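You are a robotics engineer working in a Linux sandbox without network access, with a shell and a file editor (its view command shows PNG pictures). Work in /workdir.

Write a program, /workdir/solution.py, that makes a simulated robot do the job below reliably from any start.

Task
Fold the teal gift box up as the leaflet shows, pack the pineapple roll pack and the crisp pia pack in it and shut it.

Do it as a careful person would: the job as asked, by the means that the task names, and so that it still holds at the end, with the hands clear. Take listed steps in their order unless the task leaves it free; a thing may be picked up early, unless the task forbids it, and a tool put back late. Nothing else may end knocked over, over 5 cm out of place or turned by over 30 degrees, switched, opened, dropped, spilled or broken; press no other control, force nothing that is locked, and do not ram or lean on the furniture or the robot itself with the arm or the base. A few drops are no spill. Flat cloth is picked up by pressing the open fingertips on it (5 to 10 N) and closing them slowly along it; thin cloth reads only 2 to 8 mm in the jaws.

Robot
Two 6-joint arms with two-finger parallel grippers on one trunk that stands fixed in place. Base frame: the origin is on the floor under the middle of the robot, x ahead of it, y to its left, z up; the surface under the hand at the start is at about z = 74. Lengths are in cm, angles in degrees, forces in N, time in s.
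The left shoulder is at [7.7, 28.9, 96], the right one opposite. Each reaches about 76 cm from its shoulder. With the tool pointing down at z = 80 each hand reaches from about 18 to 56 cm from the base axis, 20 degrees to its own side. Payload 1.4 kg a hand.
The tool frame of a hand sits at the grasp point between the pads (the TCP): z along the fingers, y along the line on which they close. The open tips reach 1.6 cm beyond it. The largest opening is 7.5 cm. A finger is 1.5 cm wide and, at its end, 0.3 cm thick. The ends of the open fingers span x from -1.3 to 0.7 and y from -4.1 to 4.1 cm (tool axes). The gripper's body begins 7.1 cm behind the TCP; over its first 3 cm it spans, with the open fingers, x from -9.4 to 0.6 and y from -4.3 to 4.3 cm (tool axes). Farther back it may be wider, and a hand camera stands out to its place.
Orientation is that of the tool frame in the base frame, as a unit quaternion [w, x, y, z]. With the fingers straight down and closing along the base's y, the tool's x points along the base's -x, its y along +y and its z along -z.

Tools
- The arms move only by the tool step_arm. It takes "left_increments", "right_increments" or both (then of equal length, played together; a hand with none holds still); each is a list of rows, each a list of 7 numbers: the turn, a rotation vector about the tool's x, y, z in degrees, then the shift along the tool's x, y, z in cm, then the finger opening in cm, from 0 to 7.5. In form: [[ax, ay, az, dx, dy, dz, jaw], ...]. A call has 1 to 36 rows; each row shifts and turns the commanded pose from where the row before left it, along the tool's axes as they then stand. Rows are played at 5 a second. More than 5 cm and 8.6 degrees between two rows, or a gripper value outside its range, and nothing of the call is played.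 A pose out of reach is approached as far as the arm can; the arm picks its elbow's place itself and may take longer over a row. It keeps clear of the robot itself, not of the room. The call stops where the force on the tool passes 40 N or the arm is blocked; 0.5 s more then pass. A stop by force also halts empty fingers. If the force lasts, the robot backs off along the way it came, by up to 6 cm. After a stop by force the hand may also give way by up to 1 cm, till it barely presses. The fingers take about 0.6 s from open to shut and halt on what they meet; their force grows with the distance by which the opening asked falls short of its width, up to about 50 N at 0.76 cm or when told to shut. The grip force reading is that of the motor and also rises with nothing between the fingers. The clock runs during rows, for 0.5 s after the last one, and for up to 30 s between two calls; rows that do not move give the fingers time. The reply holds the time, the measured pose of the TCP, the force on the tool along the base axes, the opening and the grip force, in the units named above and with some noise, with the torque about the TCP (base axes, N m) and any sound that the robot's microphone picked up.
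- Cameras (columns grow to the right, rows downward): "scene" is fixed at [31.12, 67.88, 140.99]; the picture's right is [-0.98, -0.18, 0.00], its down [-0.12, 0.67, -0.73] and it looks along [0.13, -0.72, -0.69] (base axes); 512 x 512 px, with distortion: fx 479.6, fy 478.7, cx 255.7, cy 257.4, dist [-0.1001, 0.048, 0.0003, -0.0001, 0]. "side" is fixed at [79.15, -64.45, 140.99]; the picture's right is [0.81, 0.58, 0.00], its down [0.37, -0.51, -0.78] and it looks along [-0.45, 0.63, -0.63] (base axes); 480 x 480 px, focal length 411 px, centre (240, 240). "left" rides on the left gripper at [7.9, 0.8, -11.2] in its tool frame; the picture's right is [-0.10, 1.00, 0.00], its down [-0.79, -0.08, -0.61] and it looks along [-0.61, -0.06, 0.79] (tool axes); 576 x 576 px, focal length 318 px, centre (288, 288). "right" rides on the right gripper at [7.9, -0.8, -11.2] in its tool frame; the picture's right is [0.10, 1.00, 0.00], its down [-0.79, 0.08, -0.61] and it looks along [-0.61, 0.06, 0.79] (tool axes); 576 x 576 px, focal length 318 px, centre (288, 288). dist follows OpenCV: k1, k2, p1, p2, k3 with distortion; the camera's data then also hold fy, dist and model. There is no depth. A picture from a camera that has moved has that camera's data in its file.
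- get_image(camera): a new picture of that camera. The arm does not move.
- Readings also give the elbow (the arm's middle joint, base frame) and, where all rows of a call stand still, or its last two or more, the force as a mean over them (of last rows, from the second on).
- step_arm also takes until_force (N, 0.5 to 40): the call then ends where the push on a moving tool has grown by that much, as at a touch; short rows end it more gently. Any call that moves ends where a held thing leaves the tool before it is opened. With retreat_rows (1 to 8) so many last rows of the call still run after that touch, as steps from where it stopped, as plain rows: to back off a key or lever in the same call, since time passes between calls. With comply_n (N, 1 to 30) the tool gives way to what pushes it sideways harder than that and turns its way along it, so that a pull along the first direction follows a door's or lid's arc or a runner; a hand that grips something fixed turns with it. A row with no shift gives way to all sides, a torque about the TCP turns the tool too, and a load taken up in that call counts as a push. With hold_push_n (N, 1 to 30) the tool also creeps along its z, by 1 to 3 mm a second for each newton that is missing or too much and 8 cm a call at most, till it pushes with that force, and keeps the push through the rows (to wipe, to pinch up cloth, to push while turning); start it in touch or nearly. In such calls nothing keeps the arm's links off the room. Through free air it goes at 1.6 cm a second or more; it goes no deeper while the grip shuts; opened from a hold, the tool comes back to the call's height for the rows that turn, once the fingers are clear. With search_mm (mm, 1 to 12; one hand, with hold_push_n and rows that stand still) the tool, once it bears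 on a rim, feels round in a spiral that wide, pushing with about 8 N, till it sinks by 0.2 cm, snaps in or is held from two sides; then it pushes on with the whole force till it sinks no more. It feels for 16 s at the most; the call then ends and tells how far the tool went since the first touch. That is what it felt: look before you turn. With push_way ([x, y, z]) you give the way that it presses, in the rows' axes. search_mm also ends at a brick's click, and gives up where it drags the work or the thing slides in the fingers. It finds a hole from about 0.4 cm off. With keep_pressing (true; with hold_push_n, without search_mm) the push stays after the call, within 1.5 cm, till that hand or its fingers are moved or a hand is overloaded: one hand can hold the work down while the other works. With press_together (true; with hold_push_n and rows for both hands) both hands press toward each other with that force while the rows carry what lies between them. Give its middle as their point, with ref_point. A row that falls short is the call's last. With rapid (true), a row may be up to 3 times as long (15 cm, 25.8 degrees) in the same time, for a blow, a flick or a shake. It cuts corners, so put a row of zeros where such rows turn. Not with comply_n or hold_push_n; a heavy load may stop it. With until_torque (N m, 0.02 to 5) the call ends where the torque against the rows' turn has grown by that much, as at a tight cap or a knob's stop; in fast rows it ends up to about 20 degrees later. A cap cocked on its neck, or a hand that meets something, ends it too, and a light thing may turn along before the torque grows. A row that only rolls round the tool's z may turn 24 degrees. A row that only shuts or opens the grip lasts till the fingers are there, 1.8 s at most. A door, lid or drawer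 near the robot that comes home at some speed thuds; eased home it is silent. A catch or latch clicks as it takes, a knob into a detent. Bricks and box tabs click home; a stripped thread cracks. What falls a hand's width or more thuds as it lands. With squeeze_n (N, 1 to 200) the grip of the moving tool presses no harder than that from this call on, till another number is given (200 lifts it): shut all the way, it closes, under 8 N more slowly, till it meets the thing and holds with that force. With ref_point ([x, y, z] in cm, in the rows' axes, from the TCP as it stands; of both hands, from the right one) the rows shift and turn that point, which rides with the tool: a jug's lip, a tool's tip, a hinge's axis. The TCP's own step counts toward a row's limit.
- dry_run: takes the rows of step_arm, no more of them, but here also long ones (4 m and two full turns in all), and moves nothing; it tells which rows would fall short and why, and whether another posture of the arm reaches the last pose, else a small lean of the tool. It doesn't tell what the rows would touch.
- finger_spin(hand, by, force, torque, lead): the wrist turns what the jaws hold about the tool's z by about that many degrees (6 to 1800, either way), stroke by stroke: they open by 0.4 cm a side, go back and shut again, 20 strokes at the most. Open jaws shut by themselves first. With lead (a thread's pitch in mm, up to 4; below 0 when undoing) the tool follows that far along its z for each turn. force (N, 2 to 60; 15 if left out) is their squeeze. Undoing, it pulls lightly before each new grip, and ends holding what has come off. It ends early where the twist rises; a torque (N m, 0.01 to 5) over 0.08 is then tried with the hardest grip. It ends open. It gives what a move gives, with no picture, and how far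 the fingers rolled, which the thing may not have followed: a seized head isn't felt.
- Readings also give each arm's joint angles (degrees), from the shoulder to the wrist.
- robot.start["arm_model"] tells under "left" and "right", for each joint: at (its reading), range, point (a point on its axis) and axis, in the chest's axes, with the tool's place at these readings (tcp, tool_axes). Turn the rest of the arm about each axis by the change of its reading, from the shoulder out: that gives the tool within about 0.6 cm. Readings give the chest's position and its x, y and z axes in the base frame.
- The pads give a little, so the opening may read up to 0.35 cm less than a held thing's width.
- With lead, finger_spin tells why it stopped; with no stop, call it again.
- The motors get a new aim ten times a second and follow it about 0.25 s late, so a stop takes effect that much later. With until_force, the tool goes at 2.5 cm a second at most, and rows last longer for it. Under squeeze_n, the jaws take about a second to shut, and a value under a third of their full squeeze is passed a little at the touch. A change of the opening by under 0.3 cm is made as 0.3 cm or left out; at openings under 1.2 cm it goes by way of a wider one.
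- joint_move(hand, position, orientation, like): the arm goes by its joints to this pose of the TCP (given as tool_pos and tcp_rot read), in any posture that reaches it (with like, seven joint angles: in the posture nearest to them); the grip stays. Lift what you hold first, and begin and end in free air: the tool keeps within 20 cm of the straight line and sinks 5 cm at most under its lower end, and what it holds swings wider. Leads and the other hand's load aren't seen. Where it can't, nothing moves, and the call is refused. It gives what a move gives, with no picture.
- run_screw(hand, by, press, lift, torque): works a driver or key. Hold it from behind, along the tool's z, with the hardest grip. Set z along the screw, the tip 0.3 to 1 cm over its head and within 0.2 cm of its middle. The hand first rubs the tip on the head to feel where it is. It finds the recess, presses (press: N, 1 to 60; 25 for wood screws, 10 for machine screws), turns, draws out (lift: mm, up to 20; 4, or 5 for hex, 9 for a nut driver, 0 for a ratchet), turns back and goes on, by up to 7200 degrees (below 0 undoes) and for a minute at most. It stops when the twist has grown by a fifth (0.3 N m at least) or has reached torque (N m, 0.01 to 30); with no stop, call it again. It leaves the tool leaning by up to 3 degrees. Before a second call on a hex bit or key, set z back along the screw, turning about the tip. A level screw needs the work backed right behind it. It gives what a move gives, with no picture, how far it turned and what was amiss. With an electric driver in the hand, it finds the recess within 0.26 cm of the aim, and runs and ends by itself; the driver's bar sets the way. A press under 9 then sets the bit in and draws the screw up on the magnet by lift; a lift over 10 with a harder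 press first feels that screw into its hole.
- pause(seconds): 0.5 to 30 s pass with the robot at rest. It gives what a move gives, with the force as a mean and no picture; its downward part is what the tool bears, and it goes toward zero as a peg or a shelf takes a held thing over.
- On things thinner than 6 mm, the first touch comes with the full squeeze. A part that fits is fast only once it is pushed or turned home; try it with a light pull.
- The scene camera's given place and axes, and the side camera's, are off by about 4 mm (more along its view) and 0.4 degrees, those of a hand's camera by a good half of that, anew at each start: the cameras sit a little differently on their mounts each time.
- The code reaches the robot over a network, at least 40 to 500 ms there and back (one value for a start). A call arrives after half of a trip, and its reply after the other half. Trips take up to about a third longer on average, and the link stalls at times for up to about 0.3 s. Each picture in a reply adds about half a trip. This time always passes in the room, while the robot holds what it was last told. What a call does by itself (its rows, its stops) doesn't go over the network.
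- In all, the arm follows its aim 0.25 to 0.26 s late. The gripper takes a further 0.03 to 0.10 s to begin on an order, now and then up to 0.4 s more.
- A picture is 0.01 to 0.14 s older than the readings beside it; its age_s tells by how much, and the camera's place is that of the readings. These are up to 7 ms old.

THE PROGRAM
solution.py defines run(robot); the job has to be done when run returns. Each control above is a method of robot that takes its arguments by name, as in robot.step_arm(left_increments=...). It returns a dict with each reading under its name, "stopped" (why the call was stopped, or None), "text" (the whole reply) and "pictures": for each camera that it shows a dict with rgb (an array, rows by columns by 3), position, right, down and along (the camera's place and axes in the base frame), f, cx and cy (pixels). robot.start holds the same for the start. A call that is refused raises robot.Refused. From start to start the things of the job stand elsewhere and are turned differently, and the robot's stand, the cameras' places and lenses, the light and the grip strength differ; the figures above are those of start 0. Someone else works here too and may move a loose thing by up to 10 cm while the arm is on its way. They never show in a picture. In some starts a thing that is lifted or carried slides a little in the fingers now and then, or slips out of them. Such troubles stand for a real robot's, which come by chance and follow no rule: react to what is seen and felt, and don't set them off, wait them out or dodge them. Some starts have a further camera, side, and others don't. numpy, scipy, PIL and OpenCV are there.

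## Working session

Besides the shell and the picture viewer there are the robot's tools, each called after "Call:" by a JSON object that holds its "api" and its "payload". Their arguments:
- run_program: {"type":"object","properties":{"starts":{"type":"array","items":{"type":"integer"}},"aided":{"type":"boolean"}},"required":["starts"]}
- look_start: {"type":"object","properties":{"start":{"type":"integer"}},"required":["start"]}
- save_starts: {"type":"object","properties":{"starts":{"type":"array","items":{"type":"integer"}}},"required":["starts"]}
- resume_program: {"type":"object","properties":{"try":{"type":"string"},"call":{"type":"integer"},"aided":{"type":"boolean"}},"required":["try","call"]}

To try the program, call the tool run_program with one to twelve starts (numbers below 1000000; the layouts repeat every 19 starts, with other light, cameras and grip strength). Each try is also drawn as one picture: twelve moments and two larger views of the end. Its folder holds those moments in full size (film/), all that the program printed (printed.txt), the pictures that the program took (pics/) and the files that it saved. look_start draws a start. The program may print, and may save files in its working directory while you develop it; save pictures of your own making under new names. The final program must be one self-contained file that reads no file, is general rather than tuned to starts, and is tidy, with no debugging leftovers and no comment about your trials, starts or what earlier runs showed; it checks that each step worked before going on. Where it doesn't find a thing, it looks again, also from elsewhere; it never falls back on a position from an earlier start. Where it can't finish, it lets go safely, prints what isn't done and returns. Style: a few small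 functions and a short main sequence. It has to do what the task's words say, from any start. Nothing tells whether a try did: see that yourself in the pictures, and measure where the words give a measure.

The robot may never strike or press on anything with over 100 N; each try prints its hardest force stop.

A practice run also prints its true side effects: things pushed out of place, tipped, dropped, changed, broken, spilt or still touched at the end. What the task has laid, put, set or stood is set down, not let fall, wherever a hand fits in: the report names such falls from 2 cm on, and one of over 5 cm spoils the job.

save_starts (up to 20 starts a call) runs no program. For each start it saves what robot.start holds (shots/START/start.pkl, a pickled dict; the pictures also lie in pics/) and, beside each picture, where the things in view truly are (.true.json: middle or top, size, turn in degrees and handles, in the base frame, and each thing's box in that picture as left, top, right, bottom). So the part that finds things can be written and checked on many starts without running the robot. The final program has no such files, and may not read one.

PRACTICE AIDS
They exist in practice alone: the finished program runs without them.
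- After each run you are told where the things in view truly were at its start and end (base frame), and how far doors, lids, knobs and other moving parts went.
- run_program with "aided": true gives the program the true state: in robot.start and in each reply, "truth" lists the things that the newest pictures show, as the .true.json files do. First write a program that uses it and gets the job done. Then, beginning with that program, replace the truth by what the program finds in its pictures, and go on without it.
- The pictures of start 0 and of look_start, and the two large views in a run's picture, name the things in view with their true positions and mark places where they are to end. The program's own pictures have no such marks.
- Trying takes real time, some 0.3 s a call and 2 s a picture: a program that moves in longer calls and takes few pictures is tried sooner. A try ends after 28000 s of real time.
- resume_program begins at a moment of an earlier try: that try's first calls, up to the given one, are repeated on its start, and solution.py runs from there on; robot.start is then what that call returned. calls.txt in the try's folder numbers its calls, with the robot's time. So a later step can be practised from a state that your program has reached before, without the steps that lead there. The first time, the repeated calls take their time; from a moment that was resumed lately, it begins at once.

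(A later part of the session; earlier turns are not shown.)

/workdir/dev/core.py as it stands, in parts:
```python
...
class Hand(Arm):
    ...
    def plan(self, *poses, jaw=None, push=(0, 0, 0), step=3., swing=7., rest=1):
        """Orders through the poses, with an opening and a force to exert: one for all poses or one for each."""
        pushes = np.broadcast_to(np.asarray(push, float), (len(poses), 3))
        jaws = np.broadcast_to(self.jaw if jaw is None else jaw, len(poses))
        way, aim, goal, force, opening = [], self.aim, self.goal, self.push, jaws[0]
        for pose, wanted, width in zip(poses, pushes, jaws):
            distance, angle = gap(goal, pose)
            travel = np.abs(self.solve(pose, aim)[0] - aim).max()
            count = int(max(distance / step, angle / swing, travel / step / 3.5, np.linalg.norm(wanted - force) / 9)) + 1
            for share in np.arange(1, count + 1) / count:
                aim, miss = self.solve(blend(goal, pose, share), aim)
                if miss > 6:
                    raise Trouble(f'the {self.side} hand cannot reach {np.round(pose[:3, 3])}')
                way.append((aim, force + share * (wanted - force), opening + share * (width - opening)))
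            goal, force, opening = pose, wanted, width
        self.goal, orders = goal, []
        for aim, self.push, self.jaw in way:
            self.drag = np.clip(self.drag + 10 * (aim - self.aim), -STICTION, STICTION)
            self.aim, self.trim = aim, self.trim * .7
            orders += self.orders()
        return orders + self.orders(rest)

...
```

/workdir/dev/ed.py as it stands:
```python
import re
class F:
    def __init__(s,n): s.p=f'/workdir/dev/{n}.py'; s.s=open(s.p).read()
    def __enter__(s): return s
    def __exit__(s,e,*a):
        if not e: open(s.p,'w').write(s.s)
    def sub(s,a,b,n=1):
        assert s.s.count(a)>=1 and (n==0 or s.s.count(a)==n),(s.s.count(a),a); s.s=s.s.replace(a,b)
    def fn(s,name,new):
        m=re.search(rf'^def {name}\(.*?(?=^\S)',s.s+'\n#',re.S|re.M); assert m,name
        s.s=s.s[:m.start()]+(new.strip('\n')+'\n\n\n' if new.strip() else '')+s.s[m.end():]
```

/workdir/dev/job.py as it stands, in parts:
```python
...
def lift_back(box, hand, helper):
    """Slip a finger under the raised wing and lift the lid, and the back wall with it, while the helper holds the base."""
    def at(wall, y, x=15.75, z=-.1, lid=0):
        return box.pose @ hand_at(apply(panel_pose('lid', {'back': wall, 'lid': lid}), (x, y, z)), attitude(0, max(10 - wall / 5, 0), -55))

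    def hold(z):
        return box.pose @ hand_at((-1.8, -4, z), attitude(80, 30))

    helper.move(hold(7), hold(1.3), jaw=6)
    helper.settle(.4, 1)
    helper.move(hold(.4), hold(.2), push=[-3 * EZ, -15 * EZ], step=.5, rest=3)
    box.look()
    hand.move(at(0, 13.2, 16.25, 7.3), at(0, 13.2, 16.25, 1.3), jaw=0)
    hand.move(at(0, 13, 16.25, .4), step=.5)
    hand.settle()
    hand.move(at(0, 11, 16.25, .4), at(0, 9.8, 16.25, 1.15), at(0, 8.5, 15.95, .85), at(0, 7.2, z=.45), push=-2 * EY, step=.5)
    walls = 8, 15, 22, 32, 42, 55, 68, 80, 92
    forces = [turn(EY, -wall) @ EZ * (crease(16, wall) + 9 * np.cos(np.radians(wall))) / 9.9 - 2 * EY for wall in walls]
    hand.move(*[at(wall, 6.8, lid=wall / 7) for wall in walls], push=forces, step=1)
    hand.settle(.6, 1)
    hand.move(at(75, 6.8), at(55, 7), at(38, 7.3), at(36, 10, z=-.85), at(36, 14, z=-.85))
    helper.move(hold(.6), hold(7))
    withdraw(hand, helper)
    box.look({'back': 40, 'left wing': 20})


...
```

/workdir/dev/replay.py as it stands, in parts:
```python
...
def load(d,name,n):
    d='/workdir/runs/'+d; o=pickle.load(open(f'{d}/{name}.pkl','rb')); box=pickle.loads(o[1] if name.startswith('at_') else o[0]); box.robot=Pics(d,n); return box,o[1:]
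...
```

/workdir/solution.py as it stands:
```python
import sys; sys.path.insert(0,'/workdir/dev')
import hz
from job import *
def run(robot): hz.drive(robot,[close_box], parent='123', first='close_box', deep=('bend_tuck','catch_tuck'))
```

```bash
cd /workdir && grep -h 'lift_back:259 R' runs/123_start*/log.txt runs/11[12]_start*/log.txt | sed -E 's/.* F (\[.*\]) gap/\1/; s/ +/ /g; s/\. /,/g' | tr '\n' ';'; echo; cat > /tmp/t.py <<'EOT'
import pickle,numpy as np,re,glob,collections
np.set_printoptions(precision=1,suppress=True,linewidth=200)
f=open('/workdir/runs/123_start26/kin.pkl','rb')
while True:
    r=pickle.load(f)
    if r[0]==163: print(r[3],r[4],r[7]); print(r[8]); break
D=collections.defaultdict(list)
for p in glob.glob('/workdir/runs/123_start*/log.txt'):
    for l in open(p):
        if l.startswith('== close'): break
        for m in re.finditer(r'F \[(.*?)\]',l): D[l.split()[2].split('>')[-1]].append(np.linalg.norm(np.array(m[1].split(),float)))
print({k:(round(np.median(v)),round(max(v))) for k,v in D.items() if max(v)>17})
EOT
dev/py /tmp/t.py
```

```text
[-0,-1,22.] 7.3;[-3,-1,23.] 6.3;[-1,-3,24.] 6.6;[-2,-2,22.] 7.1;[-1,-1,4.] 7.0;[-2,-4,26.] 6.7;[-0,0,4.] 7.8;[-2,-4,26.] 7.2;[-3,-2,23.] 6.9;[-1,-2,23.] 7.5;[-2,-0,21.] 7.4;[-0,-2,22.] 6.7;[-2,-2,22.] 7.2;[-5,-2,25.] 6.8;[-1,-2,22.] 7.0;[-4,-1,24.] 6.1;[ 0,-4,25.] 6.2;[-1,-4,26.] 7.2;
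[ 40.8  27.3 129.8  -0.5  71.3 -34.4] [ 40.8  26.6 129.6   0.8  71.1 -34.9] [  0.   0. -15.]
[[-1.5  2.6  1.   1.9  0.7  1.2  6. ]
 [-0.4  1.1  0.4  0.8  0.3  0.5  6. ]
 [-1.7  4.1  1.4  2.3  1.1  0.5  6. ]
 [-1.7  4.1  1.3  2.3  1.1  0.5  6. ]
 [ 0.   0.   0.   0.   0.   0.   6. ]
 [ 0.   0.   0.   0.   0.   0.   6. ]
 [ 0.   0.   0.   0.   0.   0.   6. ]]
{'lever:225': (28, 31), 'lever:226': (26, 31), 'lever:227': (25, 32), 'lift_back:259': (23, 26)}
```

```bash
cd /workdir && cat > /tmp/e.py <<'EOT'
from ed import *
with F('core') as f:
    f.sub("np.linalg.norm(wanted - force) / 9)) + 1","np.linalg.norm(wanted - force) / (4 if wanted.any() else 9))) + 1")
with F('job') as f:
    f.sub("-15 * EZ","-13 * EZ")
EOT
dev/py /tmp/e.py; cat dev/build.py; dev/py dev/build.py; cp solution.py dev/merged_126.py; dev/harness > /dev/null
```

```text
import re
head='''"""Fold the teal gift box from its flat blank, put the two packs in and shut it.

The box is tracked by fitting a jointed model of the blank to the teal outline in all pictures. In the box's frame x runs
from the front wall to the lid, y to the left and z up from the table. Lengths are in cm, angles in degrees, forces in N.
"""
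import re
from contextlib import suppress

import cv2
import numpy as np
from scipy.ndimage import map_coordinates
from scipy.optimize import lsq_linear
from scipy.spatial import cKDTree
from scipy.spatial.transform import Rotation
'''
parts=[]
for name,title in ('core','The arms'),('model','The blank'),('sight','Seeing'),('job','The job'):
    src=open(f'/workdir/dev/{name}.py').read()
    src=re.sub(r'^(import|from) .*\n','',src,flags=re.M).strip('\n')
    parts.append(f'# ---- {title} ----\n\n{src}\n')
open('/workdir/solution.py','w').write(head+'\n'+'\n\n'.join(parts))
```

Call:
{"api": "run_program", "payload": {"starts": [22,23,25,27,29,30,31,35], "aided": true}}

```text
start 22: the program ran to its end; ended at 980 s after 771 calls; force stops 0; side effects: gift nastar was dropped, not set down; pineapple roll pack was let fall 6 cm into its place; picture: runs/126_start22/film.png
truly, at the start (base frame, cm): teal gift box middle [37.6, -14.7, 74.1], turned -78.0 degrees; pineapple roll pack middle [49.4, 26.7, 74.9], turned -61.0 degrees; teal gift box inside top [38.0, -14.6, 74.3], turned -78.0 degrees; crisp pia pack middle [59.5, -35.0, 74.9], turned -114.0 degrees; teal gift box right front ear middle [31.1, -26.8, 74.1], turned to -0.0 degrees (shut 90.0, open 0.0); teal gift box left inner wall middle [33.9, 3.1, 74.1], turned to 0.0 degrees (shut 90.0, open 0.0); teal gift box front wall middle [28.9, -16.5, 74.1], turned to 0.0 degrees (shut 90.0, open 0.0); teal gift box right outer wall middle [39.9, -25.8, 74.1], turned to -0.0 degrees (shut 90.0, open 0.0); teal gift box right wall top middle [40.6, -29.1, 74.1], turned to 0.0 degrees (shut 90.0, open 0.0); teal gift box left wall top middle [34.6, -0.2, 74.1], turned to 0.0 degrees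 (shut 90.0, open 0.0); teal gift box right inner wall middle [41.3, -32.4, 74.1], turned to 0.0 degrees (shut 90.0, open 0.0); teal gift box left front ear middle [26.8, -6.1, 74.1], turned to -0.0 degrees (shut 90.0, open 0.0); teal gift box left outer wall middle [35.3, -3.5, 74.1], turned to -0.0 degrees (shut 90.0, open 0.0); teal gift box right back ear middle [48.4, -23.2, 74.1], turned to 0.0 degrees (shut 90.0, open 0.0); teal gift box left back ear middle [44.1, -2.5, 74.1], turned to 0.0 degrees (shut 90.0, open 0.0); teal gift box back wall middle [46.4, -12.8, 74.1], turned to -0.0 degrees (shut 90.0, open 0.0)
truly, at the end (base frame, cm): teal gift box middle [40.6, -5.1, 74.1], turned -90.0 degrees; pineapple roll pack middle [37.6, 4.5, 76.6], turned 5.0 degrees; teal gift box inside top [41.0, -5.1, 74.3], turned -90.0 degrees; crisp pia pack middle [38.2, -40.0, 74.9], turned 179.0 degrees; teal gift box right lid wing middle [46.6, -14.6, 86.1], turned to 1.0 degrees (shut 90.0, open 0.0); teal gift box right wall top middle [40.7, -13.2, 80.3], turned to 84.4 degrees (shut 90.0, open 0.0); teal gift box tuck flap middle [46.8, -5.1, 94.4], turned to -1.0 degrees (shut 90.0, open 0.0); teal gift box right outer wall middle [40.7, -13.5, 77.2], turned to 89.6 degrees (shut 90.0, open 0.0); teal gift box right inner wall middle [40.7, -12.8, 77.3], turned to 94.9 degrees (shut 90.0, open 0.0); teal gift box left lid wing middle [46.1, 4.3, 86.1], turned to 12.3 degrees (shut 90.0, open 0.0); teal gift box lid middle [46.6, -5.1, 86.0], turned to -0.6 degrees (shut 90.0, open 0.0); teal gift box left wall top middle [40.6, 2.9, 80.3], turned to 83.0 degrees (shut 90.0, open 0.0); teal gift box front wall middle [34.7, -5.2, 77.2], turned to 89.3 degrees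 (shut 90.0, open 0.0); teal gift box left outer wall middle [40.6, 3.2, 77.2], turned to 89.6 degrees (shut 90.0, open 0.0); teal gift box left inner wall middle [40.6, 2.5, 77.3], turned to 96.3 degrees (shut 90.0, open 0.0); teal gift box back wall middle [46.5, -5.1, 77.2], turned to 89.8 degrees (shut 90.0, open 0.0)
truly, parts that move: teal gift box right front ear turns from 90 (shut) to 0 (open) degrees: -0 at the start, -27.5 to 156.1 on the way, 89.5 at the end; teal gift box left inner wall turns from 90 (shut) to 0 (open) degrees: 0 at the start, 0 to 109.6 on the way, 96.3 at the end; teal gift box front wall turns from 90 (shut) to 0 (open) degrees: 0 at the start, 0 to 147.6 on the way, 89.3 at the end; teal gift box right outer wall turns from 90 (shut) to 0 (open) degrees: -0 at the start, -0.1 to 90.4 on the way, 89.6 at the end; teal gift box right wall top turns from 90 (shut) to 0 (open) degrees: 0 at the start, 0 to 99.2 on the way, 84.4 at the end; teal gift box left wall top turns from 90 (shut) to 0 (open) degrees: 0 at the start, 0 to 97.7 on the way, 83 at the end; teal gift box right inner wall turns from 90 (shut) to 0 (open) degrees: 0 at the start, 0 to 105.4 on the way, 94.9 at the end; teal gift box left front ear turns from 90 (shut) to 0 (open) degrees: -0 at the start, -27 to 156.6 on the way, 89.5 at the end
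Trouble while trying to lift the front flap: the arm fell short by 0.8 cm and 7.0 degrees
Trouble while trying to put the pineapple roll pack in: the pineapple roll pack has slipped out of the fingers
Trouble while trying to put the pineapple roll pack in: cannot grip the pineapple roll pack
Trouble while trying to put the pineapple roll pack in: cannot grip the pineapple roll pack
Trouble while trying to put the pineapple roll pack in: cannot grip the pineapple roll pack
STOP in fill could not put the pineapple roll pack in

start 23: the program ran to its end; ended at 1315 s after 662 calls; force stops 0; side effects: none; picture: runs/126_start23/film.png
truly, at the start (base frame, cm): teal gift box middle [29.0, -3.9, 74.1], turned -126.0 degrees; pineapple roll pack middle [30.8, 30.5, 74.9], turned -60.0 degrees; teal gift box inside top [29.3, -4.2, 74.3], turned -126.0 degrees; crisp pia pack middle [27.9, -35.3, 74.9], turned -145.0 degrees; teal gift box left front ear middle [28.2, 9.9, 74.1], turned to -0.0 degrees (shut 90.0, open 0.0); teal gift box right back ear middle [29.8, -17.7, 74.1], turned to 0.0 degrees (shut 90.0, open 0.0); teal gift box right lid wing middle [37.8, -22.1, 74.1], turned to 0.0 degrees (shut 90.0, open 0.0); teal gift box left wall top middle [37.8, 8.0, 74.1], turned to 0.0 degrees (shut 90.0, open 0.0); teal gift box left outer wall middle [35.8, 5.3, 74.1], turned to -0.0 degrees (shut 90.0, open 0.0); teal gift box left inner wall middle [39.8, 10.7, 74.1], turned to 0.0 degrees (shut 90.0, open 0.0); teal gift box back wall middle [36.2, -9.2, 74.1], turned to -0.0 degrees (shut 90.0, open 0.0); teal gift box lid middle [43.3, -14.5, 74.1], turned to -0.0 degrees (shut 90.0, open 0.0); teal gift box right outer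 wall middle [22.2, -13.1, 74.1], turned to -0.0 degrees (shut 90.0, open 0.0); teal gift box front wall middle [21.8, 1.4, 74.1], turned to 0.0 degrees (shut 90.0, open 0.0); teal gift box right wall top middle [20.2, -15.8, 74.1], turned to 0.0 degrees (shut 90.0, open 0.0); teal gift box tuck flap middle [50.1, -19.4, 74.1], turned to -0.0 degrees (shut 90.0, open 0.0)
truly, at the end (base frame, cm): teal gift box right wall top middle [42.1, -9.4, 80.3], turned to 86.8 degrees (shut 90.0, open 0.0); teal gift box left wall top middle [41.5, 6.7, 80.3], turned to 89.9 degrees (shut 90.0, open 0.0); teal gift box right outer wall middle [42.1, -9.7, 77.2], turned to 89.6 degrees (shut 90.0, open 0.0); teal gift box right lid wing middle [42.1, -8.5, 77.8], turned to 92.4 degrees (shut 90.0, open 0.0); teal gift box right inner wall middle [42.1, -9.0, 77.3], turned to 92.6 degrees (shut 90.0, open 0.0); teal gift box left outer wall middle [41.5, 7.0, 77.2], turned to 89.5 degrees (shut 90.0, open 0.0); teal gift box left inner wall middle [41.5, 6.3, 77.3], turned to 89.4 degrees (shut 90.0, open 0.0); teal gift box left lid wing middle [41.6, 5.7, 77.8], turned to 93.1 degrees (shut 90.0, open 0.0); teal gift box lid middle [41.8, -1.4, 80.0], turned to 91.1 degrees (shut 90.0, open 0.0); teal gift box front wall middle [35.9, -1.6, 77.2], turned to 89.2 degrees (shut 90.0, open 0.0); teal gift box back wall middle [47.6, -1.1, 77.2], turned to 91.2 degrees (shut 90.0, open 0.0); gift box leaflet middle [70.3, -5.1, 87.3], turned -89.0 degrees
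truly, parts that move: teal gift box left front ear turns from 90 (shut) to 0 (open) degrees: -0 at the start, -23.9 to 155.9 on the way, 89.5 at the end; teal gift box right back ear turns from 90 (shut) to 0 (open) degrees: 0 at the start, -23.8 to 156.2 on the way, 89.6 at the end; teal gift box right lid wing turns from 90 (shut) to 0 (open) degrees: 0 at the start, -5.1 to 172 on the way, 92.4 at the end; teal gift box left wall top turns from 90 (shut) to 0 (open) degrees: 0 at the start, 0 to 98.1 on the way, 89.9 at the end; teal gift box left outer wall turns from 90 (shut) to 0 (open) degrees: -0 at the start, -0.1 to 90.4 on the way, 89.5 at the end; teal gift box left inner wall turns from 90 (shut) to 0 (open) degrees: 0 at the start, 0 to 109.3 on the way, 89.4 at the end; teal gift box back wall turns from 90 (shut) to 0 (open) degrees: -0 at the start, -0 to 147 on the way, 91.2 at the end; teal gift box lid turns from 90 (shut) to 0 (open) degrees: -0 at the start, -3.7 to 91.1 on the way, 91.1 at the end

start 25: the program ran to its end; ended at 1033 s after 643 calls; force stops 0; side effects: none; picture: runs/126_start25/film.png
truly, at the start (base frame, cm): teal gift box middle [41.7, -7.7, 74.1], turned -83.0 degrees; pineapple roll pack middle [47.8, 19.1, 74.9], turned 153.0 degrees; teal gift box inside top [42.1, -7.7, 74.3], turned -83.0 degrees; crisp pia pack middle [57.2, -32.4, 74.9], turned -55.0 degrees; teal gift box right inner wall middle [43.9, -25.7, 74.1], turned to 0.0 degrees (shut 90.0, open 0.0); teal gift box left inner wall middle [39.6, 10.3, 74.1], turned to 0.0 degrees (shut 90.0, open 0.0); teal gift box right wall top middle [43.5, -22.4, 74.1], turned to 0.0 degrees (shut 90.0, open 0.0); teal gift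 box right front ear middle [34.2, -19.3, 74.1], turned to -0.0 degrees (shut 90.0, open 0.0)
truly, at the end (base frame, cm): teal gift box left wall top middle [41.0, 7.5, 80.3], turned to 84.0 degrees (shut 90.0, open 0.0); teal gift box right wall top middle [41.9, -8.5, 80.3], turned to 83.7 degrees (shut 90.0, open 0.0); teal gift box left outer wall middle [41.0, 7.8, 77.2], turned to 89.6 degrees (shut 90.0, open 0.0); teal gift box left lid wing middle [41.1, 6.7, 77.8], turned to 89.7 degrees (shut 90.0, open 0.0); teal gift box left inner wall middle [41.0, 7.1, 77.3], turned to 95.3 degrees (shut 90.0, open 0.0); teal gift box right outer wall middle [42.0, -8.8, 77.2], turned to 89.6 degrees (shut 90.0, open 0.0); teal gift box right inner wall middle [41.9, -8.1, 77.3], turned to 95.6 degrees (shut 90.0, open 0.0); teal gift box lid middle [41.5, -0.5, 80.0], turned to 91.1 degrees (shut 90.0, open 0.0); teal gift box front wall middle [35.5, -0.8, 77.2], turned to 89.2 degrees (shut 90.0, open 0.0); teal gift box back wall middle [47.3, -0.1, 77.2], turned to 91.2 degrees (shut 90.0, open 0.0)
truly, parts that move: teal gift box right inner wall turns from 90 (shut) to 0 (open) degrees: 0 at the start, 0 to 108 on the way, 95.6 at the end; teal gift box left inner wall turns from 90 (shut) to 0 (open) degrees: 0 at the start, 0 to 109.3 on the way, 95.3 at the end; teal gift box right wall top turns from 90 (shut) to 0 (open) degrees: 0 at the start, 0 to 98.2 on the way, 83.7 at the end; teal gift box right front ear turns from 90 (shut) to 0 (open) degrees: -0 at the start, -25.6 to 155.6 on the way, 89.5 at the end; teal gift box right outer wall turns from 90 (shut) to 0 (open) degrees: -0 at the start, -0.1 to 90.4 on the way, 89.6 at the end; teal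 gift box front wall turns from 90 (shut) to 0 (open) degrees: 0 at the start, 0 to 147 on the way, 89.2 at the end; teal gift box left wall top turns from 90 (shut) to 0 (open) degrees: 0 at the start, 0 to 98.1 on the way, 84 at the end; teal gift box right back ear turns from 90 (shut) to 0 (open) degrees: 0 at the start, -23.9 to 155.1 on the way, 89.5 at the end

start 27: the program ran to its end; ended at 993 s after 685 calls; force stops 0; side effects: none; picture: runs/126_start27/film.png
truly, at the start (base frame, cm): teal gift box middle [27.5, -6.9, 74.1], turned -68.0 degrees; pineapple roll pack middle [29.7, 28.3, 74.9], turned -104.0 degrees; teal gift box inside top [27.9, -6.8, 74.3], turned -68.0 degrees; crisp pia pack middle [49.8, -31.3, 74.9], turned -146.0 degrees; teal gift box left wall top middle [22.0, 6.8, 74.1], turned to 0.0 degrees (shut 90.0, open 0.0); teal gift box left inner wall middle [20.7, 9.9, 74.1], turned to 0.0 degrees (shut 90.0, open 0.0); teal gift box left back ear middle [31.7, 6.2, 74.1], turned to 0.0 degrees (shut 90.0, open 0.0); teal gift box left outer wall middle [23.2, 3.7, 74.1], turned to -0.0 degrees (shut 90.0, open 0.0); teal gift box left lid wing middle [40.5, 8.6, 74.1], turned to 0.0 degrees (shut 90.0, open 0.0); teal gift box left front ear middle [15.4, -0.4, 74.1], turned to -0.0 degrees (shut 90.0, open 0.0); teal gift box back wall middle [35.8, -3.5, 74.1], turned to -0.0 degrees (shut 90.0, open 0.0); teal gift box lid middle [44.0, -0.2, 74.1], turned to -0.0 degrees (shut 90.0, open 0.0); teal gift box front wall middle [19.3, -10.3, 74.1], turned to 0.0 degrees (shut 90.0, open 0.0); teal gift box right back ear middle [39.7, -13.4, 74.1], turned to 0.0 degrees (shut 90.0, open 0.0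); teal gift box tuck flap middle [51.8, 2.9, 74.1], turned to -0.0 degrees (shut 90.0, open 0.0); teal gift box right outer wall middle [31.8, -17.5, 74.1], turned to -0.0 degrees (shut 90.0, open 0.0)
truly, at the end (base frame, cm): teal gift box middle [42.2, 0.1, 74.1], turned -89.0 degrees; pineapple roll pack middle [42.8, 0.3, 75.2], turned 180.0 degrees; teal gift box inside top [42.6, 0.1, 74.3], turned -89.0 degrees; crisp pia pack middle [42.9, 0.2, 77.0], turned -179.0 degrees; teal gift box left lid wing middle [45.9, 7.3, 86.1], turned to 91.8 degrees (shut 90.0, open 0.0); teal gift box right lid wing middle [46.1, -6.8, 86.1], turned to 96.8 degrees (shut 90.0, open 0.0); teal gift box right wall top middle [42.3, -7.9, 80.3], turned to 84.3 degrees (shut 90.0, open 0.0); teal gift box left wall top middle [42.0, 8.1, 80.3], turned to 87.5 degrees (shut 90.0, open 0.0); teal gift box right outer wall middle [42.3, -8.3, 77.2], turned to 89.6 degrees (shut 90.0, open 0.0); teal gift box left outer wall middle [42.0, 8.4, 77.2], turned to 89.5 degrees (shut 90.0, open 0.0); teal gift box right inner wall middle [42.3, -7.6, 77.3], turned to 95.0 degrees (shut 90.0, open 0.0); teal gift box left inner wall middle [42.1, 7.7, 77.3], turned to 91.8 degrees (shut 90.0, open 0.0); teal gift box tuck flap middle [48.4, 0.2, 94.4], turned to 1.2 degrees (shut 90.0, open 0.0); teal gift box lid middle [48.2, 0.2, 86.0], turned to -1.2 degrees (shut 90.0, open 0.0); teal gift box front wall middle [36.2, 0.0, 77.2], turned to 89.5 degrees (shut 90.0, open 0.0); teal gift box back wall middle [48.1, 0.2, 77.2], turned to 89.7 degrees (shut 90.0, open 0.0)
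truly, parts that move: teal gift box left wall top turns from 90 (shut) to 0 (open) degrees: 0 at the start, 0 to 98.2 on the way, 87.5 at the end; teal gift box left inner wall turns from 90 (shut) to 0 (open) degrees: 0 at the start, 0 to 107.9 on the way, 91.8 at the end; teal gift box left back ear turns from 90 (shut) to 0 (open) degrees: 0 at the start, -24.5 to 155.9 on the way, 89.5 at the end; teal gift box left outer wall turns from 90 (shut) to 0 (open) degrees: -0 at the start, -0.1 to 90.4 on the way, 89.5 at the end; teal gift box left lid wing turns from 90 (shut) to 0 (open) degrees: 0 at the start, 0 to 168.7 on the way, 91.8 at the end; teal gift box left front ear turns from 90 (shut) to 0 (open) degrees: -0 at the start, -25.6 to 155 on the way, 89.5 at the end; teal gift box back wall turns from 90 (shut) to 0 (open) degrees: -0 at the start, -0 to 146.5 on the way, 89.7 at the end; teal gift box lid turns from 90 (shut) to 0 (open) degrees: -0 at the start, -3.9 to 11.3 on the way, -1.2 at the end
Trouble while trying to shut the lid: the arm fell short by 0.8 cm and 5.0 degrees
Trouble while trying to shut the lid: the arm fell short by 0.8 cm and 5.0 degrees
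Trouble while trying to shut the lid: the arm fell short by 0.8 cm and 5.0 degrees
STOP in close_box could not shut the lid

start 29: the program ran to its end; ended at 977 s after 661 calls; force stops 0; side effects: none; picture: runs/126_start29/film.png
truly, at the start (base frame, cm): teal gift box middle [32.6, 8.4, 74.1], turned -96.0 degrees; pineapple roll pack middle [23.6, 42.4, 74.9], turned 67.0 degrees; teal gift box inside top [33.0, 8.3, 74.3], turned -96.0 degrees; crisp pia pack middle [40.2, -23.1, 74.9], turned -176.0 degrees; teal gift box right wall top middle [31.0, -6.3, 74.1], turned to 0.0 degrees (shut 90.0, open 0.0); teal gift box right inner wall middle [30.6, -9.6, 74.1], turned to 0.0 degrees (shut 90.0, open 0.0); teal gift box right outer wall middle [31.4, -3.0, 74.1], turned to -0.0 degrees (shut 90.0, open 0.0); teal gift box right front ear middle [22.7, -1.2, 74.1], turned to -0.0 degrees (shut 90.0, open 0.0); teal gift box left wall top middle [34.2, 23.1, 74.1], turned to 0.0 degrees (shut 90.0, open 0.0); teal gift box left inner wall middle [34.6, 26.4, 74.1], turned to 0.0 degrees (shut 90.0, open 0.0); teal gift box left outer wall middle [33.9, 19.7, 74.1], turned to -0.0 degrees (shut 90.0, open 0.0); teal gift box left front ear middle [25.0, 19.9, 74.1], turned to -0.0 degrees (shut 90.0, open 0.0); teal gift box right back ear middle [40.2, -3.2, 74.1], turned to 0.0 degrees (shut 90.0, open 0.0); teal gift box left back ear middle [42.6, 17.9, 74.1], turned to 0.0 degrees (shut 90.0, open 0.0); teal gift box front wall middle [23.8, 9.3, 74.1], turned to 0.0 degrees (shut 90.0, open 0.0); teal gift box back wall middle [41.5, 7.4, 74.1], turned to -0.0 degrees (shut 90.0, open 0.0)
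truly, at the end (base frame, cm): teal gift box middle [42.3, 1.0, 74.1], turned -91.0 degrees; pineapple roll pack middle [43.1, 1.3, 75.2], turned -2.0 degrees; crisp pia pack middle [42.9, 0.6, 77.0], turned 179.0 degrees; teal gift box left lid wing middle [46.3, 8.0, 86.2], turned to 91.8 degrees (shut 90.0, open 0.0); teal gift box right lid wing middle [46.1, -6.0, 86.1], turned to 97.7 degrees (shut 90.0, open 0.0); teal gift box left wall top middle [42.5, 9.0, 80.3], turned to 88.7 degrees (shut 90.0, open 0.0); teal gift box right wall top middle [42.2, -7.1, 80.3], turned to 87.8 degrees (shut 90.0, open 0.0); teal gift box left outer wall middle [42.5, 9.3, 77.2], turned to 89.5 degrees (shut 90.0, open 0.0); teal gift box left inner wall middle [42.5, 8.6, 77.3], turned to 90.6 degrees (shut 90.0, open 0.0); teal gift box right outer wall middle [42.2, -7.4, 77.2], turned to 89.5 degrees (shut 90.0, open 0.0); teal gift box tuck flap middle [48.6, 0.8, 94.4], turned to 1.1 degrees (shut 90.0, open 0.0); teal gift box right inner wall middle [42.2, -6.7, 77.3], turned to 91.5 degrees (shut 90.0, open 0.0); teal gift box lid middle [48.4, 0.8, 86.0], turned to -1.2 degrees (shut 90.0, open 0.0); teal gift box front wall middle [36.4, 1.1, 77.2], turned to 89.5 degrees (shut 90.0, open 0.0); teal gift box back wall middle [48.3, 0.8, 77.2], turned to 89.7 degrees (shut 90.0, open 0.0); gift box leaflet middle [71.9, 10.0, 87.3], turned -90.0 degrees
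truly, parts that move: teal gift box right wall top turns from 90 (shut) to 0 (open) degrees: 0 at the start, 0 to 99.3 on the way, 87.8 at the end; teal gift box right inner wall turns from 90 (shut) to 0 (open) degrees: 0 at the start, 0 to 110.3 on the way, 91.5 at the end; teal gift box right outer wall turns from 90 (shut) to 0 (open) degrees: -0 at the start, -0.1 to 90.4 on the way, 89.5 at the end; teal gift box right front ear turns from 90 (shut) to 0 (open) degrees: -0 at the start, -25.9 to 154.1 on the way, 89.5 at the end; teal gift box left wall top turns from 90 (shut) to 0 (open) degrees: 0 at the start, 0 to 98.1 on the way, 88.7 at the end; teal gift box left inner wall turns from 90 (shut) to 0 (open) degrees: 0 at the start, 0 to 107.8 on the way, 90.6 at the end; teal gift box left outer wall turns from 90 (shut) to 0 (open) degrees: -0 at the start, -0.1 to 90.4 on the way, 89.5 at the end; teal gift box left front ear turns from 90 (shut) to 0 (open) degrees: -0 at the start, -25.9 to 157.9 on the way, 89.5 at the end
Trouble while trying to shut the lid: the arm fell short by 1.4 cm and 5.0 degrees
Trouble while trying to shut the lid: the arm fell short by 1.4 cm and 5.0 degrees
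Trouble while trying to shut the lid: the arm fell short by 1.3 cm and 5.0 degrees
STOP in close_box could not shut the lid

start 30: the program ran to its end; ended at 1309 s after 788 calls; force stops 0; side effects: none; picture: runs/126_start30/film.png
truly, at the start (base frame, cm): teal gift box middle [33.3, 8.8, 74.1], turned -84.0 degrees; pineapple roll pack middle [29.5, 43.4, 74.9], turned 21.0 degrees; teal gift box inside top [33.7, 8.9, 74.3], turned -84.0 degrees; crisp pia pack middle [33.8, -28.7, 74.9], turned -17.0 degrees; teal gift box right front ear middle [25.7, -2.7, 74.1], turned to -0.0 degrees (shut 90.0, open 0.0); teal gift box right wall top middle [35.0, -5.9, 74.1], turned to 0.0 degrees (shut 90.0, open 0.0); teal gift box right outer wall middle [34.6, -2.5, 74.1], turned to -0.0 degrees (shut 90.0, open 0.0); teal gift box right inner wall middle [35.3, -9.2, 74.1], turned to 0.0 degrees (shut 90.0, open 0.0); teal gift box front wall middle [24.5, 7.8, 74.1], turned to 0.0 degrees (shut 90.0, open 0.0); teal gift box left wall top middle [31.7, 23.5, 74.1], turned to 0.0 degrees (shut 90.0, open 0.0); teal gift box left inner wall middle [31.3, 26.8, 74.1], turned to 0.0 degrees (shut 90.0, open 0.0); teal gift box left outer wall middle [32.1, 20.2, 74.1], turned to -0.0 degrees (shut 90.0, open 0.0); teal gift box right back ear middle [43.3, -0.8, 74.1], turned to 0.0 degrees (shut 90.0, open 0.0); teal gift box left front ear middle [23.4, 18.4, 74.1], turned to -0.0 degrees (shut 90.0, open 0.0); teal gift box left back ear middle [40.9, 20.3, 74.1], turned to 0.0 degrees (shut 90.0, open 0.0); teal gift box back wall middle [42.2, 9.8, 74.1], turned to -0.0 degrees (shut 90.0, open 0.0)
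truly, at the end (base frame, cm): teal gift box right wall top middle [40.6, -9.0, 80.3], turned to 87.0 degrees (shut 90.0, open 0.0); teal gift box right outer wall middle [40.6, -9.4, 77.2], turned to 89.6 degrees (shut 90.0, open 0.0); teal gift box left wall top middle [43.0, 6.8, 80.3], turned to 84.3 degrees (shut 90.0, open 0.0); teal gift box right lid wing middle [40.8, -8.1, 77.8], turned to 93.2 degrees (shut 90.0, open 0.0); teal gift box right inner wall middle [40.7, -8.7, 77.3], turned to 92.3 degrees (shut 90.0, open 0.0); teal gift box left outer wall middle [43.1, 7.2, 77.2], turned to 89.6 degrees (shut 90.0, open 0.0); teal gift box left inner wall middle [42.9, 6.5, 77.3], turned to 95.0 degrees (shut 90.0, open 0.0); teal gift box left lid wing middle [42.9, 5.9, 77.8], turned to 93.1 degrees (shut 90.0, open 0.0); teal gift box lid middle [41.8, -1.1, 80.0], turned to 91.1 degrees (shut 90.0, open 0.0); teal gift box front wall middle [35.9, -0.2, 77.2], turned to 89.2 degrees (shut 90.0, open 0.0); teal gift box tuck flap middle [36.2, -0.3, 77.1], turned to 88.5 degrees (shut 90.0, open 0.0); teal gift box back wall middle [47.6, -2.0, 77.2], turned to 91.2 degrees (shut 90.0, open 0.0)
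truly, parts that move: teal gift box right front ear turns from 90 (shut) to 0 (open) degrees: -0 at the start, -27.3 to 156.7 on the way, 89.5 at the end; teal gift box right wall top turns from 90 (shut) to 0 (open) degrees: 0 at the start, 0 to 98.5 on the way, 87 at the end; teal gift box right outer wall turns from 90 (shut) to 0 (open) degrees: -0 at the start, -0.8 to 90.4 on the way, 89.6 at the end; teal gift box right inner wall turns from 90 (shut) to 0 (open) degrees: 0 at the start, 0 to 106.2 on the way, 92.3 at the end; teal gift box front wall turns from 90 (shut) to 0 (open) degrees: 0 at the start, 0 to 147.6 on the way, 89.2 at the end; teal gift box left wall top turns from 90 (shut) to 0 (open) degrees: 0 at the start, 0 to 98.2 on the way, 84.3 at the end; teal gift box left inner wall turns from 90 (shut) to 0 (open) degrees: 0 at the start, 0 to 109.1 on the way, 95 at the end; teal gift box left outer wall turns from 90 (shut) to 0 (open) degrees: -0 at the start, -0.1 to 90.4 on the way, 89.6 at the end
Trouble while trying to shut the lid: the tuck flap has slipped from the finger
Trouble while trying to shut the lid: the tuck flap has slipped from the finger

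start 31: the program ran to its end; ended at 1247 s after 715 calls; force stops 1, the hardest at 40 N; side effects: none; picture: runs/126_start31/film.png
truly, at the start (base frame, cm): teal gift box middle [32.6, -0.7, 74.1], turned -144.0 degrees; pineapple roll pack middle [53.5, 28.8, 74.9], turned -47.0 degrees; teal gift box inside top [32.8, -1.0, 74.3], turned -144.0 degrees; crisp pia pack middle [29.5, -30.9, 74.9], turned -66.0 degrees; teal gift box right back ear middle [29.1, -14.0, 74.1], turned to 0.0 degrees (shut 90.0, open 0.0); teal gift box right lid wing middle [35.2, -20.7, 74.1], turned to 0.0 degrees (shut 90.0, open 0.0); teal gift box back wall middle [37.8, -8.0, 74.1], turned to -0.0 degrees (shut 90.0, open 0.0); teal gift box right outer wall middle [23.3, -7.3, 74.1], turned to -0.0 degrees (shut 90.0, open 0.0); teal gift box right wall top middle [20.5, -9.3, 74.1], turned to -0.0 degrees (shut 90.0, open 0.0); teal gift box lid middle [42.9, -15.1, 74.1], turned to -0.0 degrees (shut 90.0, open 0.0); teal gift box right inner wall middle [17.8, -11.2, 74.1], turned to -0.0 degrees (shut 90.0, open 0.0); teal gift box right front ear middle [18.8, 0.3, 74.1], turned to -0.0 degrees (shut 90.0, open 0.0); teal gift box tuck flap middle [47.8, -21.9, 74.1], turned to -0.0 degrees (shut 90.0, open 0.0); teal gift box left back ear middle [46.3, -1.7, 74.1], turned to 0.0 degrees (shut 90.0, open 0.0); teal gift box left lid wing middle [50.6, -9.7, 74.1], turned to 0.0 degrees (shut 90.0, open 0.0); teal gift box front wall middle [27.4, 6.6, 74.1], turned to 0.0 degrees (shut 90.0, open 0.0)
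truly, at the end (base frame, cm): teal gift box right wall top middle [42.1, -10.3, 80.3], turned to 85.6 degrees (shut 90.0, open 0.0); teal gift box left wall top middle [41.3, 5.7, 80.3], turned to 83.1 degrees (shut 90.0, open 0.0); teal gift box right outer wall middle [42.1, -10.6, 77.2], turned to 89.6 degrees (shut 90.0, open 0.0); teal gift box right inner wall middle [42.1, -9.9, 77.3], turned to 93.7 degrees (shut 90.0, open 0.0); teal gift box right lid wing middle [42.0, -9.1, 77.8], turned to 99.2 degrees (shut 90.0, open 0.0); teal gift box left outer wall middle [41.3, 6.0, 77.2], turned to 89.6 degrees (shut 90.0, open 0.0); teal gift box left inner wall middle [41.3, 5.3, 77.3], turned to 96.2 degrees (shut 90.0, open 0.0); teal gift box left lid wing middle [41.4, 4.8, 77.8], turned to 91.5 degrees (shut 90.0, open 0.0); teal gift box lid middle [41.7, -2.3, 80.0], turned to 91.1 degrees (shut 90.0, open 0.0); teal gift box front wall middle [35.8, -2.6, 77.2], turned to 89.2 degrees (shut 90.0, open 0.0); teal gift box back wall middle [47.5, -2.0, 77.2], turned to 91.2 degrees (shut 90.0, open 0.0)
truly, parts that move: teal gift box right back ear turns from 90 (shut) to 0 (open) degrees: 0 at the start, -23.6 to 156.9 on the way, 89.5 at the end; teal gift box right lid wing turns from 90 (shut) to 0 (open) degrees: 0 at the start, -4.4 to 172 on the way, 99.2 at the end; teal gift box back wall turns from 90 (shut) to 0 (open) degrees: -0 at the start, -0 to 147.1 on the way, 91.2 at the end; teal gift box right outer wall turns from 90 (shut) to 0 (open) degrees: -0 at the start, -0.2 to 90.4 on the way, 89.6 at the end; teal gift box right wall top turns from 90 (shut) to 0 (open) degrees: -0 at the start, -0.4 to 98.3 on the way, 85.6 at the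 end; teal gift box lid turns from 90 (shut) to 0 (open) degrees: -0 at the start, -1.9 to 91.1 on the way, 91.1 at the end; teal gift box right inner wall turns from 90 (shut) to 0 (open) degrees: -0 at the start, -0 to 105.4 on the way, 93.7 at the end; teal gift box right front ear turns from 90 (shut) to 0 (open) degrees: -0 at the start, -26.2 to 154.4 on the way, 89.5 at the end
Trouble while trying to lift the front flap: stopped in row 12 (right hand): the force on the tool passed its limit at 40 N (the readings are from after the stop); the commanded pose is now the measured one

start 35: the program ran to its end; ended at 1015 s after 642 calls; force stops 0; side effects: none; picture: runs/126_start35/film.png
truly, at the start (base frame, cm): teal gift box middle [29.3, 4.9, 74.1], turned -99.0 degrees; pineapple roll pack middle [49.7, 23.1, 74.9], turned 147.0 degrees; teal gift box inside top [29.7, 4.9, 74.3], turned -99.0 degrees; crisp pia pack middle [43.3, -23.2, 74.9], turned 15.0 degrees; teal gift box left outer wall middle [31.0, 16.2, 74.1], turned to -0.0 degrees (shut 90.0, open 0.0); teal gift box left wall top middle [31.5, 19.6, 74.1], turned to 0.0 degrees (shut 90.0, open 0.0); teal gift box left front ear middle [22.2, 16.7, 74.1], turned to -0.0 degrees (shut 90.0, open 0.0); teal gift box left inner wall middle [32.0, 22.8, 74.1], turned to 0.0 degrees (shut 90.0, open 0.0); teal gift box left back ear middle [39.6, 14.1, 74.1], turned to 0.0 degrees (shut 90.0, open 0.0); teal gift box front wall middle [20.5, 6.3, 74.1], turned to 0.0 degrees (shut 90.0, open 0.0); teal gift box back wall middle [38.2, 3.6, 74.1], turned to -0.0 degrees (shut 90.0, open 0.0); teal gift box left lid wing middle [48.4, 11.6, 74.1], turned to 0.0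 degrees (shut 90.0, open 0.0); teal gift box right front ear middle [19.0, -4.3, 74.1], turned to -0.0 degrees (shut 90.0, open 0.0); teal gift box right outer wall middle [27.6, -6.3, 74.1], turned to -0.0 degrees (shut 90.0, open 0.0); teal gift box lid middle [46.9, 2.3, 74.1], turned to -0.0 degrees (shut 90.0, open 0.0); teal gift box right back ear middle [36.5, -6.9, 74.1], turned to 0.0 degrees (shut 90.0, open 0.0)
truly, at the end (base frame, cm): teal gift box middle [42.0, 0.4, 74.1], turned -90.0 degrees; pineapple roll pack middle [42.8, 0.3, 75.2], turned 179.0 degrees; teal gift box inside top [42.4, 0.4, 74.3], turned -90.0 degrees; crisp pia pack middle [42.8, 0.2, 77.0], turned 0.0 degrees; teal gift box right lid wing middle [45.8, -6.8, 86.1], turned to 91.9 degrees (shut 90.0, open 0.0); teal gift box left lid wing middle [45.9, 7.4, 86.1], turned to 93.6 degrees (shut 90.0, open 0.0); teal gift box right wall top middle [42.0, -7.7, 80.3], turned to 87.2 degrees (shut 90.0, open 0.0); teal gift box left wall top middle [42.1, 8.4, 80.3], turned to 87.8 degrees (shut 90.0, open 0.0); teal gift box right outer wall middle [42.0, -8.0, 77.2], turned to 89.5 degrees (shut 90.0, open 0.0); teal gift box right inner wall middle [42.0, -7.3, 77.3], turned to 92.1 degrees (shut 90.0, open 0.0); teal gift box left outer wall middle [42.1, 8.7, 77.2], turned to 89.5 degrees (shut 90.0, open 0.0); teal gift box left inner wall middle [42.1, 8.0, 77.3], turned to 91.5 degrees (shut 90.0, open 0.0); teal gift box tuck flap middle [48.3, 0.3, 94.4], turned to 0.8 degrees (shut 90.0, open 0.0); teal gift box lid middle [48.1, 0.3, 86.0], turned to -1.2 degrees (shut 90.0, open 0.0); teal gift box front wall middle [36.1, 0.4, 77.2], turned to 89.5 degrees (shut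 90.0, open 0.0); teal gift box back wall middle [47.9, 0.3, 77.2], turned to 89.7 degrees (shut 90.0, open 0.0)
truly, parts that move: teal gift box left outer wall turns from 90 (shut) to 0 (open) degrees: -0 at the start, -0.1 to 90.4 on the way, 89.5 at the end; teal gift box left wall top turns from 90 (shut) to 0 (open) degrees: 0 at the start, 0 to 98.9 on the way, 87.8 at the end; teal gift box left front ear turns from 90 (shut) to 0 (open) degrees: -0 at the start, -25.8 to 156 on the way, 89.5 at the end; teal gift box left inner wall turns from 90 (shut) to 0 (open) degrees: 0 at the start, 0 to 107.8 on the way, 91.5 at the end; teal gift box left back ear turns from 90 (shut) to 0 (open) degrees: 0 at the start, -25.7 to 156.8 on the way, 89.5 at the end; teal gift box front wall turns from 90 (shut) to 0 (open) degrees: 0 at the start, 0 to 147.3 on the way, 89.5 at the end; teal gift box back wall turns from 90 (shut) to 0 (open) degrees: -0 at the start, -0 to 146.9 on the way, 89.7 at the end; teal gift box left lid wing turns from 90 (shut) to 0 (open) degrees: 0 at the start, -0.1 to 170.8 on the way, 93.6 at the end
Trouble while trying to shut the lid: the arm fell short by 0.7 cm and 3.0 degrees
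Trouble while trying to shut the lid: the arm fell short by 0.9 cm and 4.0 degrees
Trouble while trying to shut the lid: the arm fell short by 0.7 cm and 3.0 degrees
STOP in close_box could not shut the lid
```

```bash
cd /workdir && ls dev | head -80 && wc -l dev/core.py dev/model.py dev/sight.py dev/job.py && ls runs | tail -12
```

```text
__pycache__
base0.py
build.py
cal0.pkl
core.py
core_087.py
earway.py
ed.py
exp.py
fake.py
fk.py
geo.py
h.py
harness
hz.py
job.py
job_088.py
job_105.py
job_120.py
job_123.py
k1.py
k2.py
k3.py
k4.py
k5.py
k6.py
kin.py
kin0.py
kj.py
kload.py
latch.py
lc
ld
lg
ll
merged_108.py
merged_126.py
model.py
mot.py
ovl.py
pics.py
py
rect.py
replay.py
see.py
sh.py
show.py
sight.py
steps.py
steps_085.py
stub.py
t1.py
t2.py
t3.py
t4.py
t5.py
t6.py
t7.py
t8.py
vis0.py
  278 dev/core.py
   41 dev/model.py
  368 dev/sight.py
  699 dev/job.py
 1386 total
123_start32
123_start33
124_start24
125_start24
126_start22
126_start23
126_start25
126_start27
126_start29
126_start30
126_start31
126_start35
```

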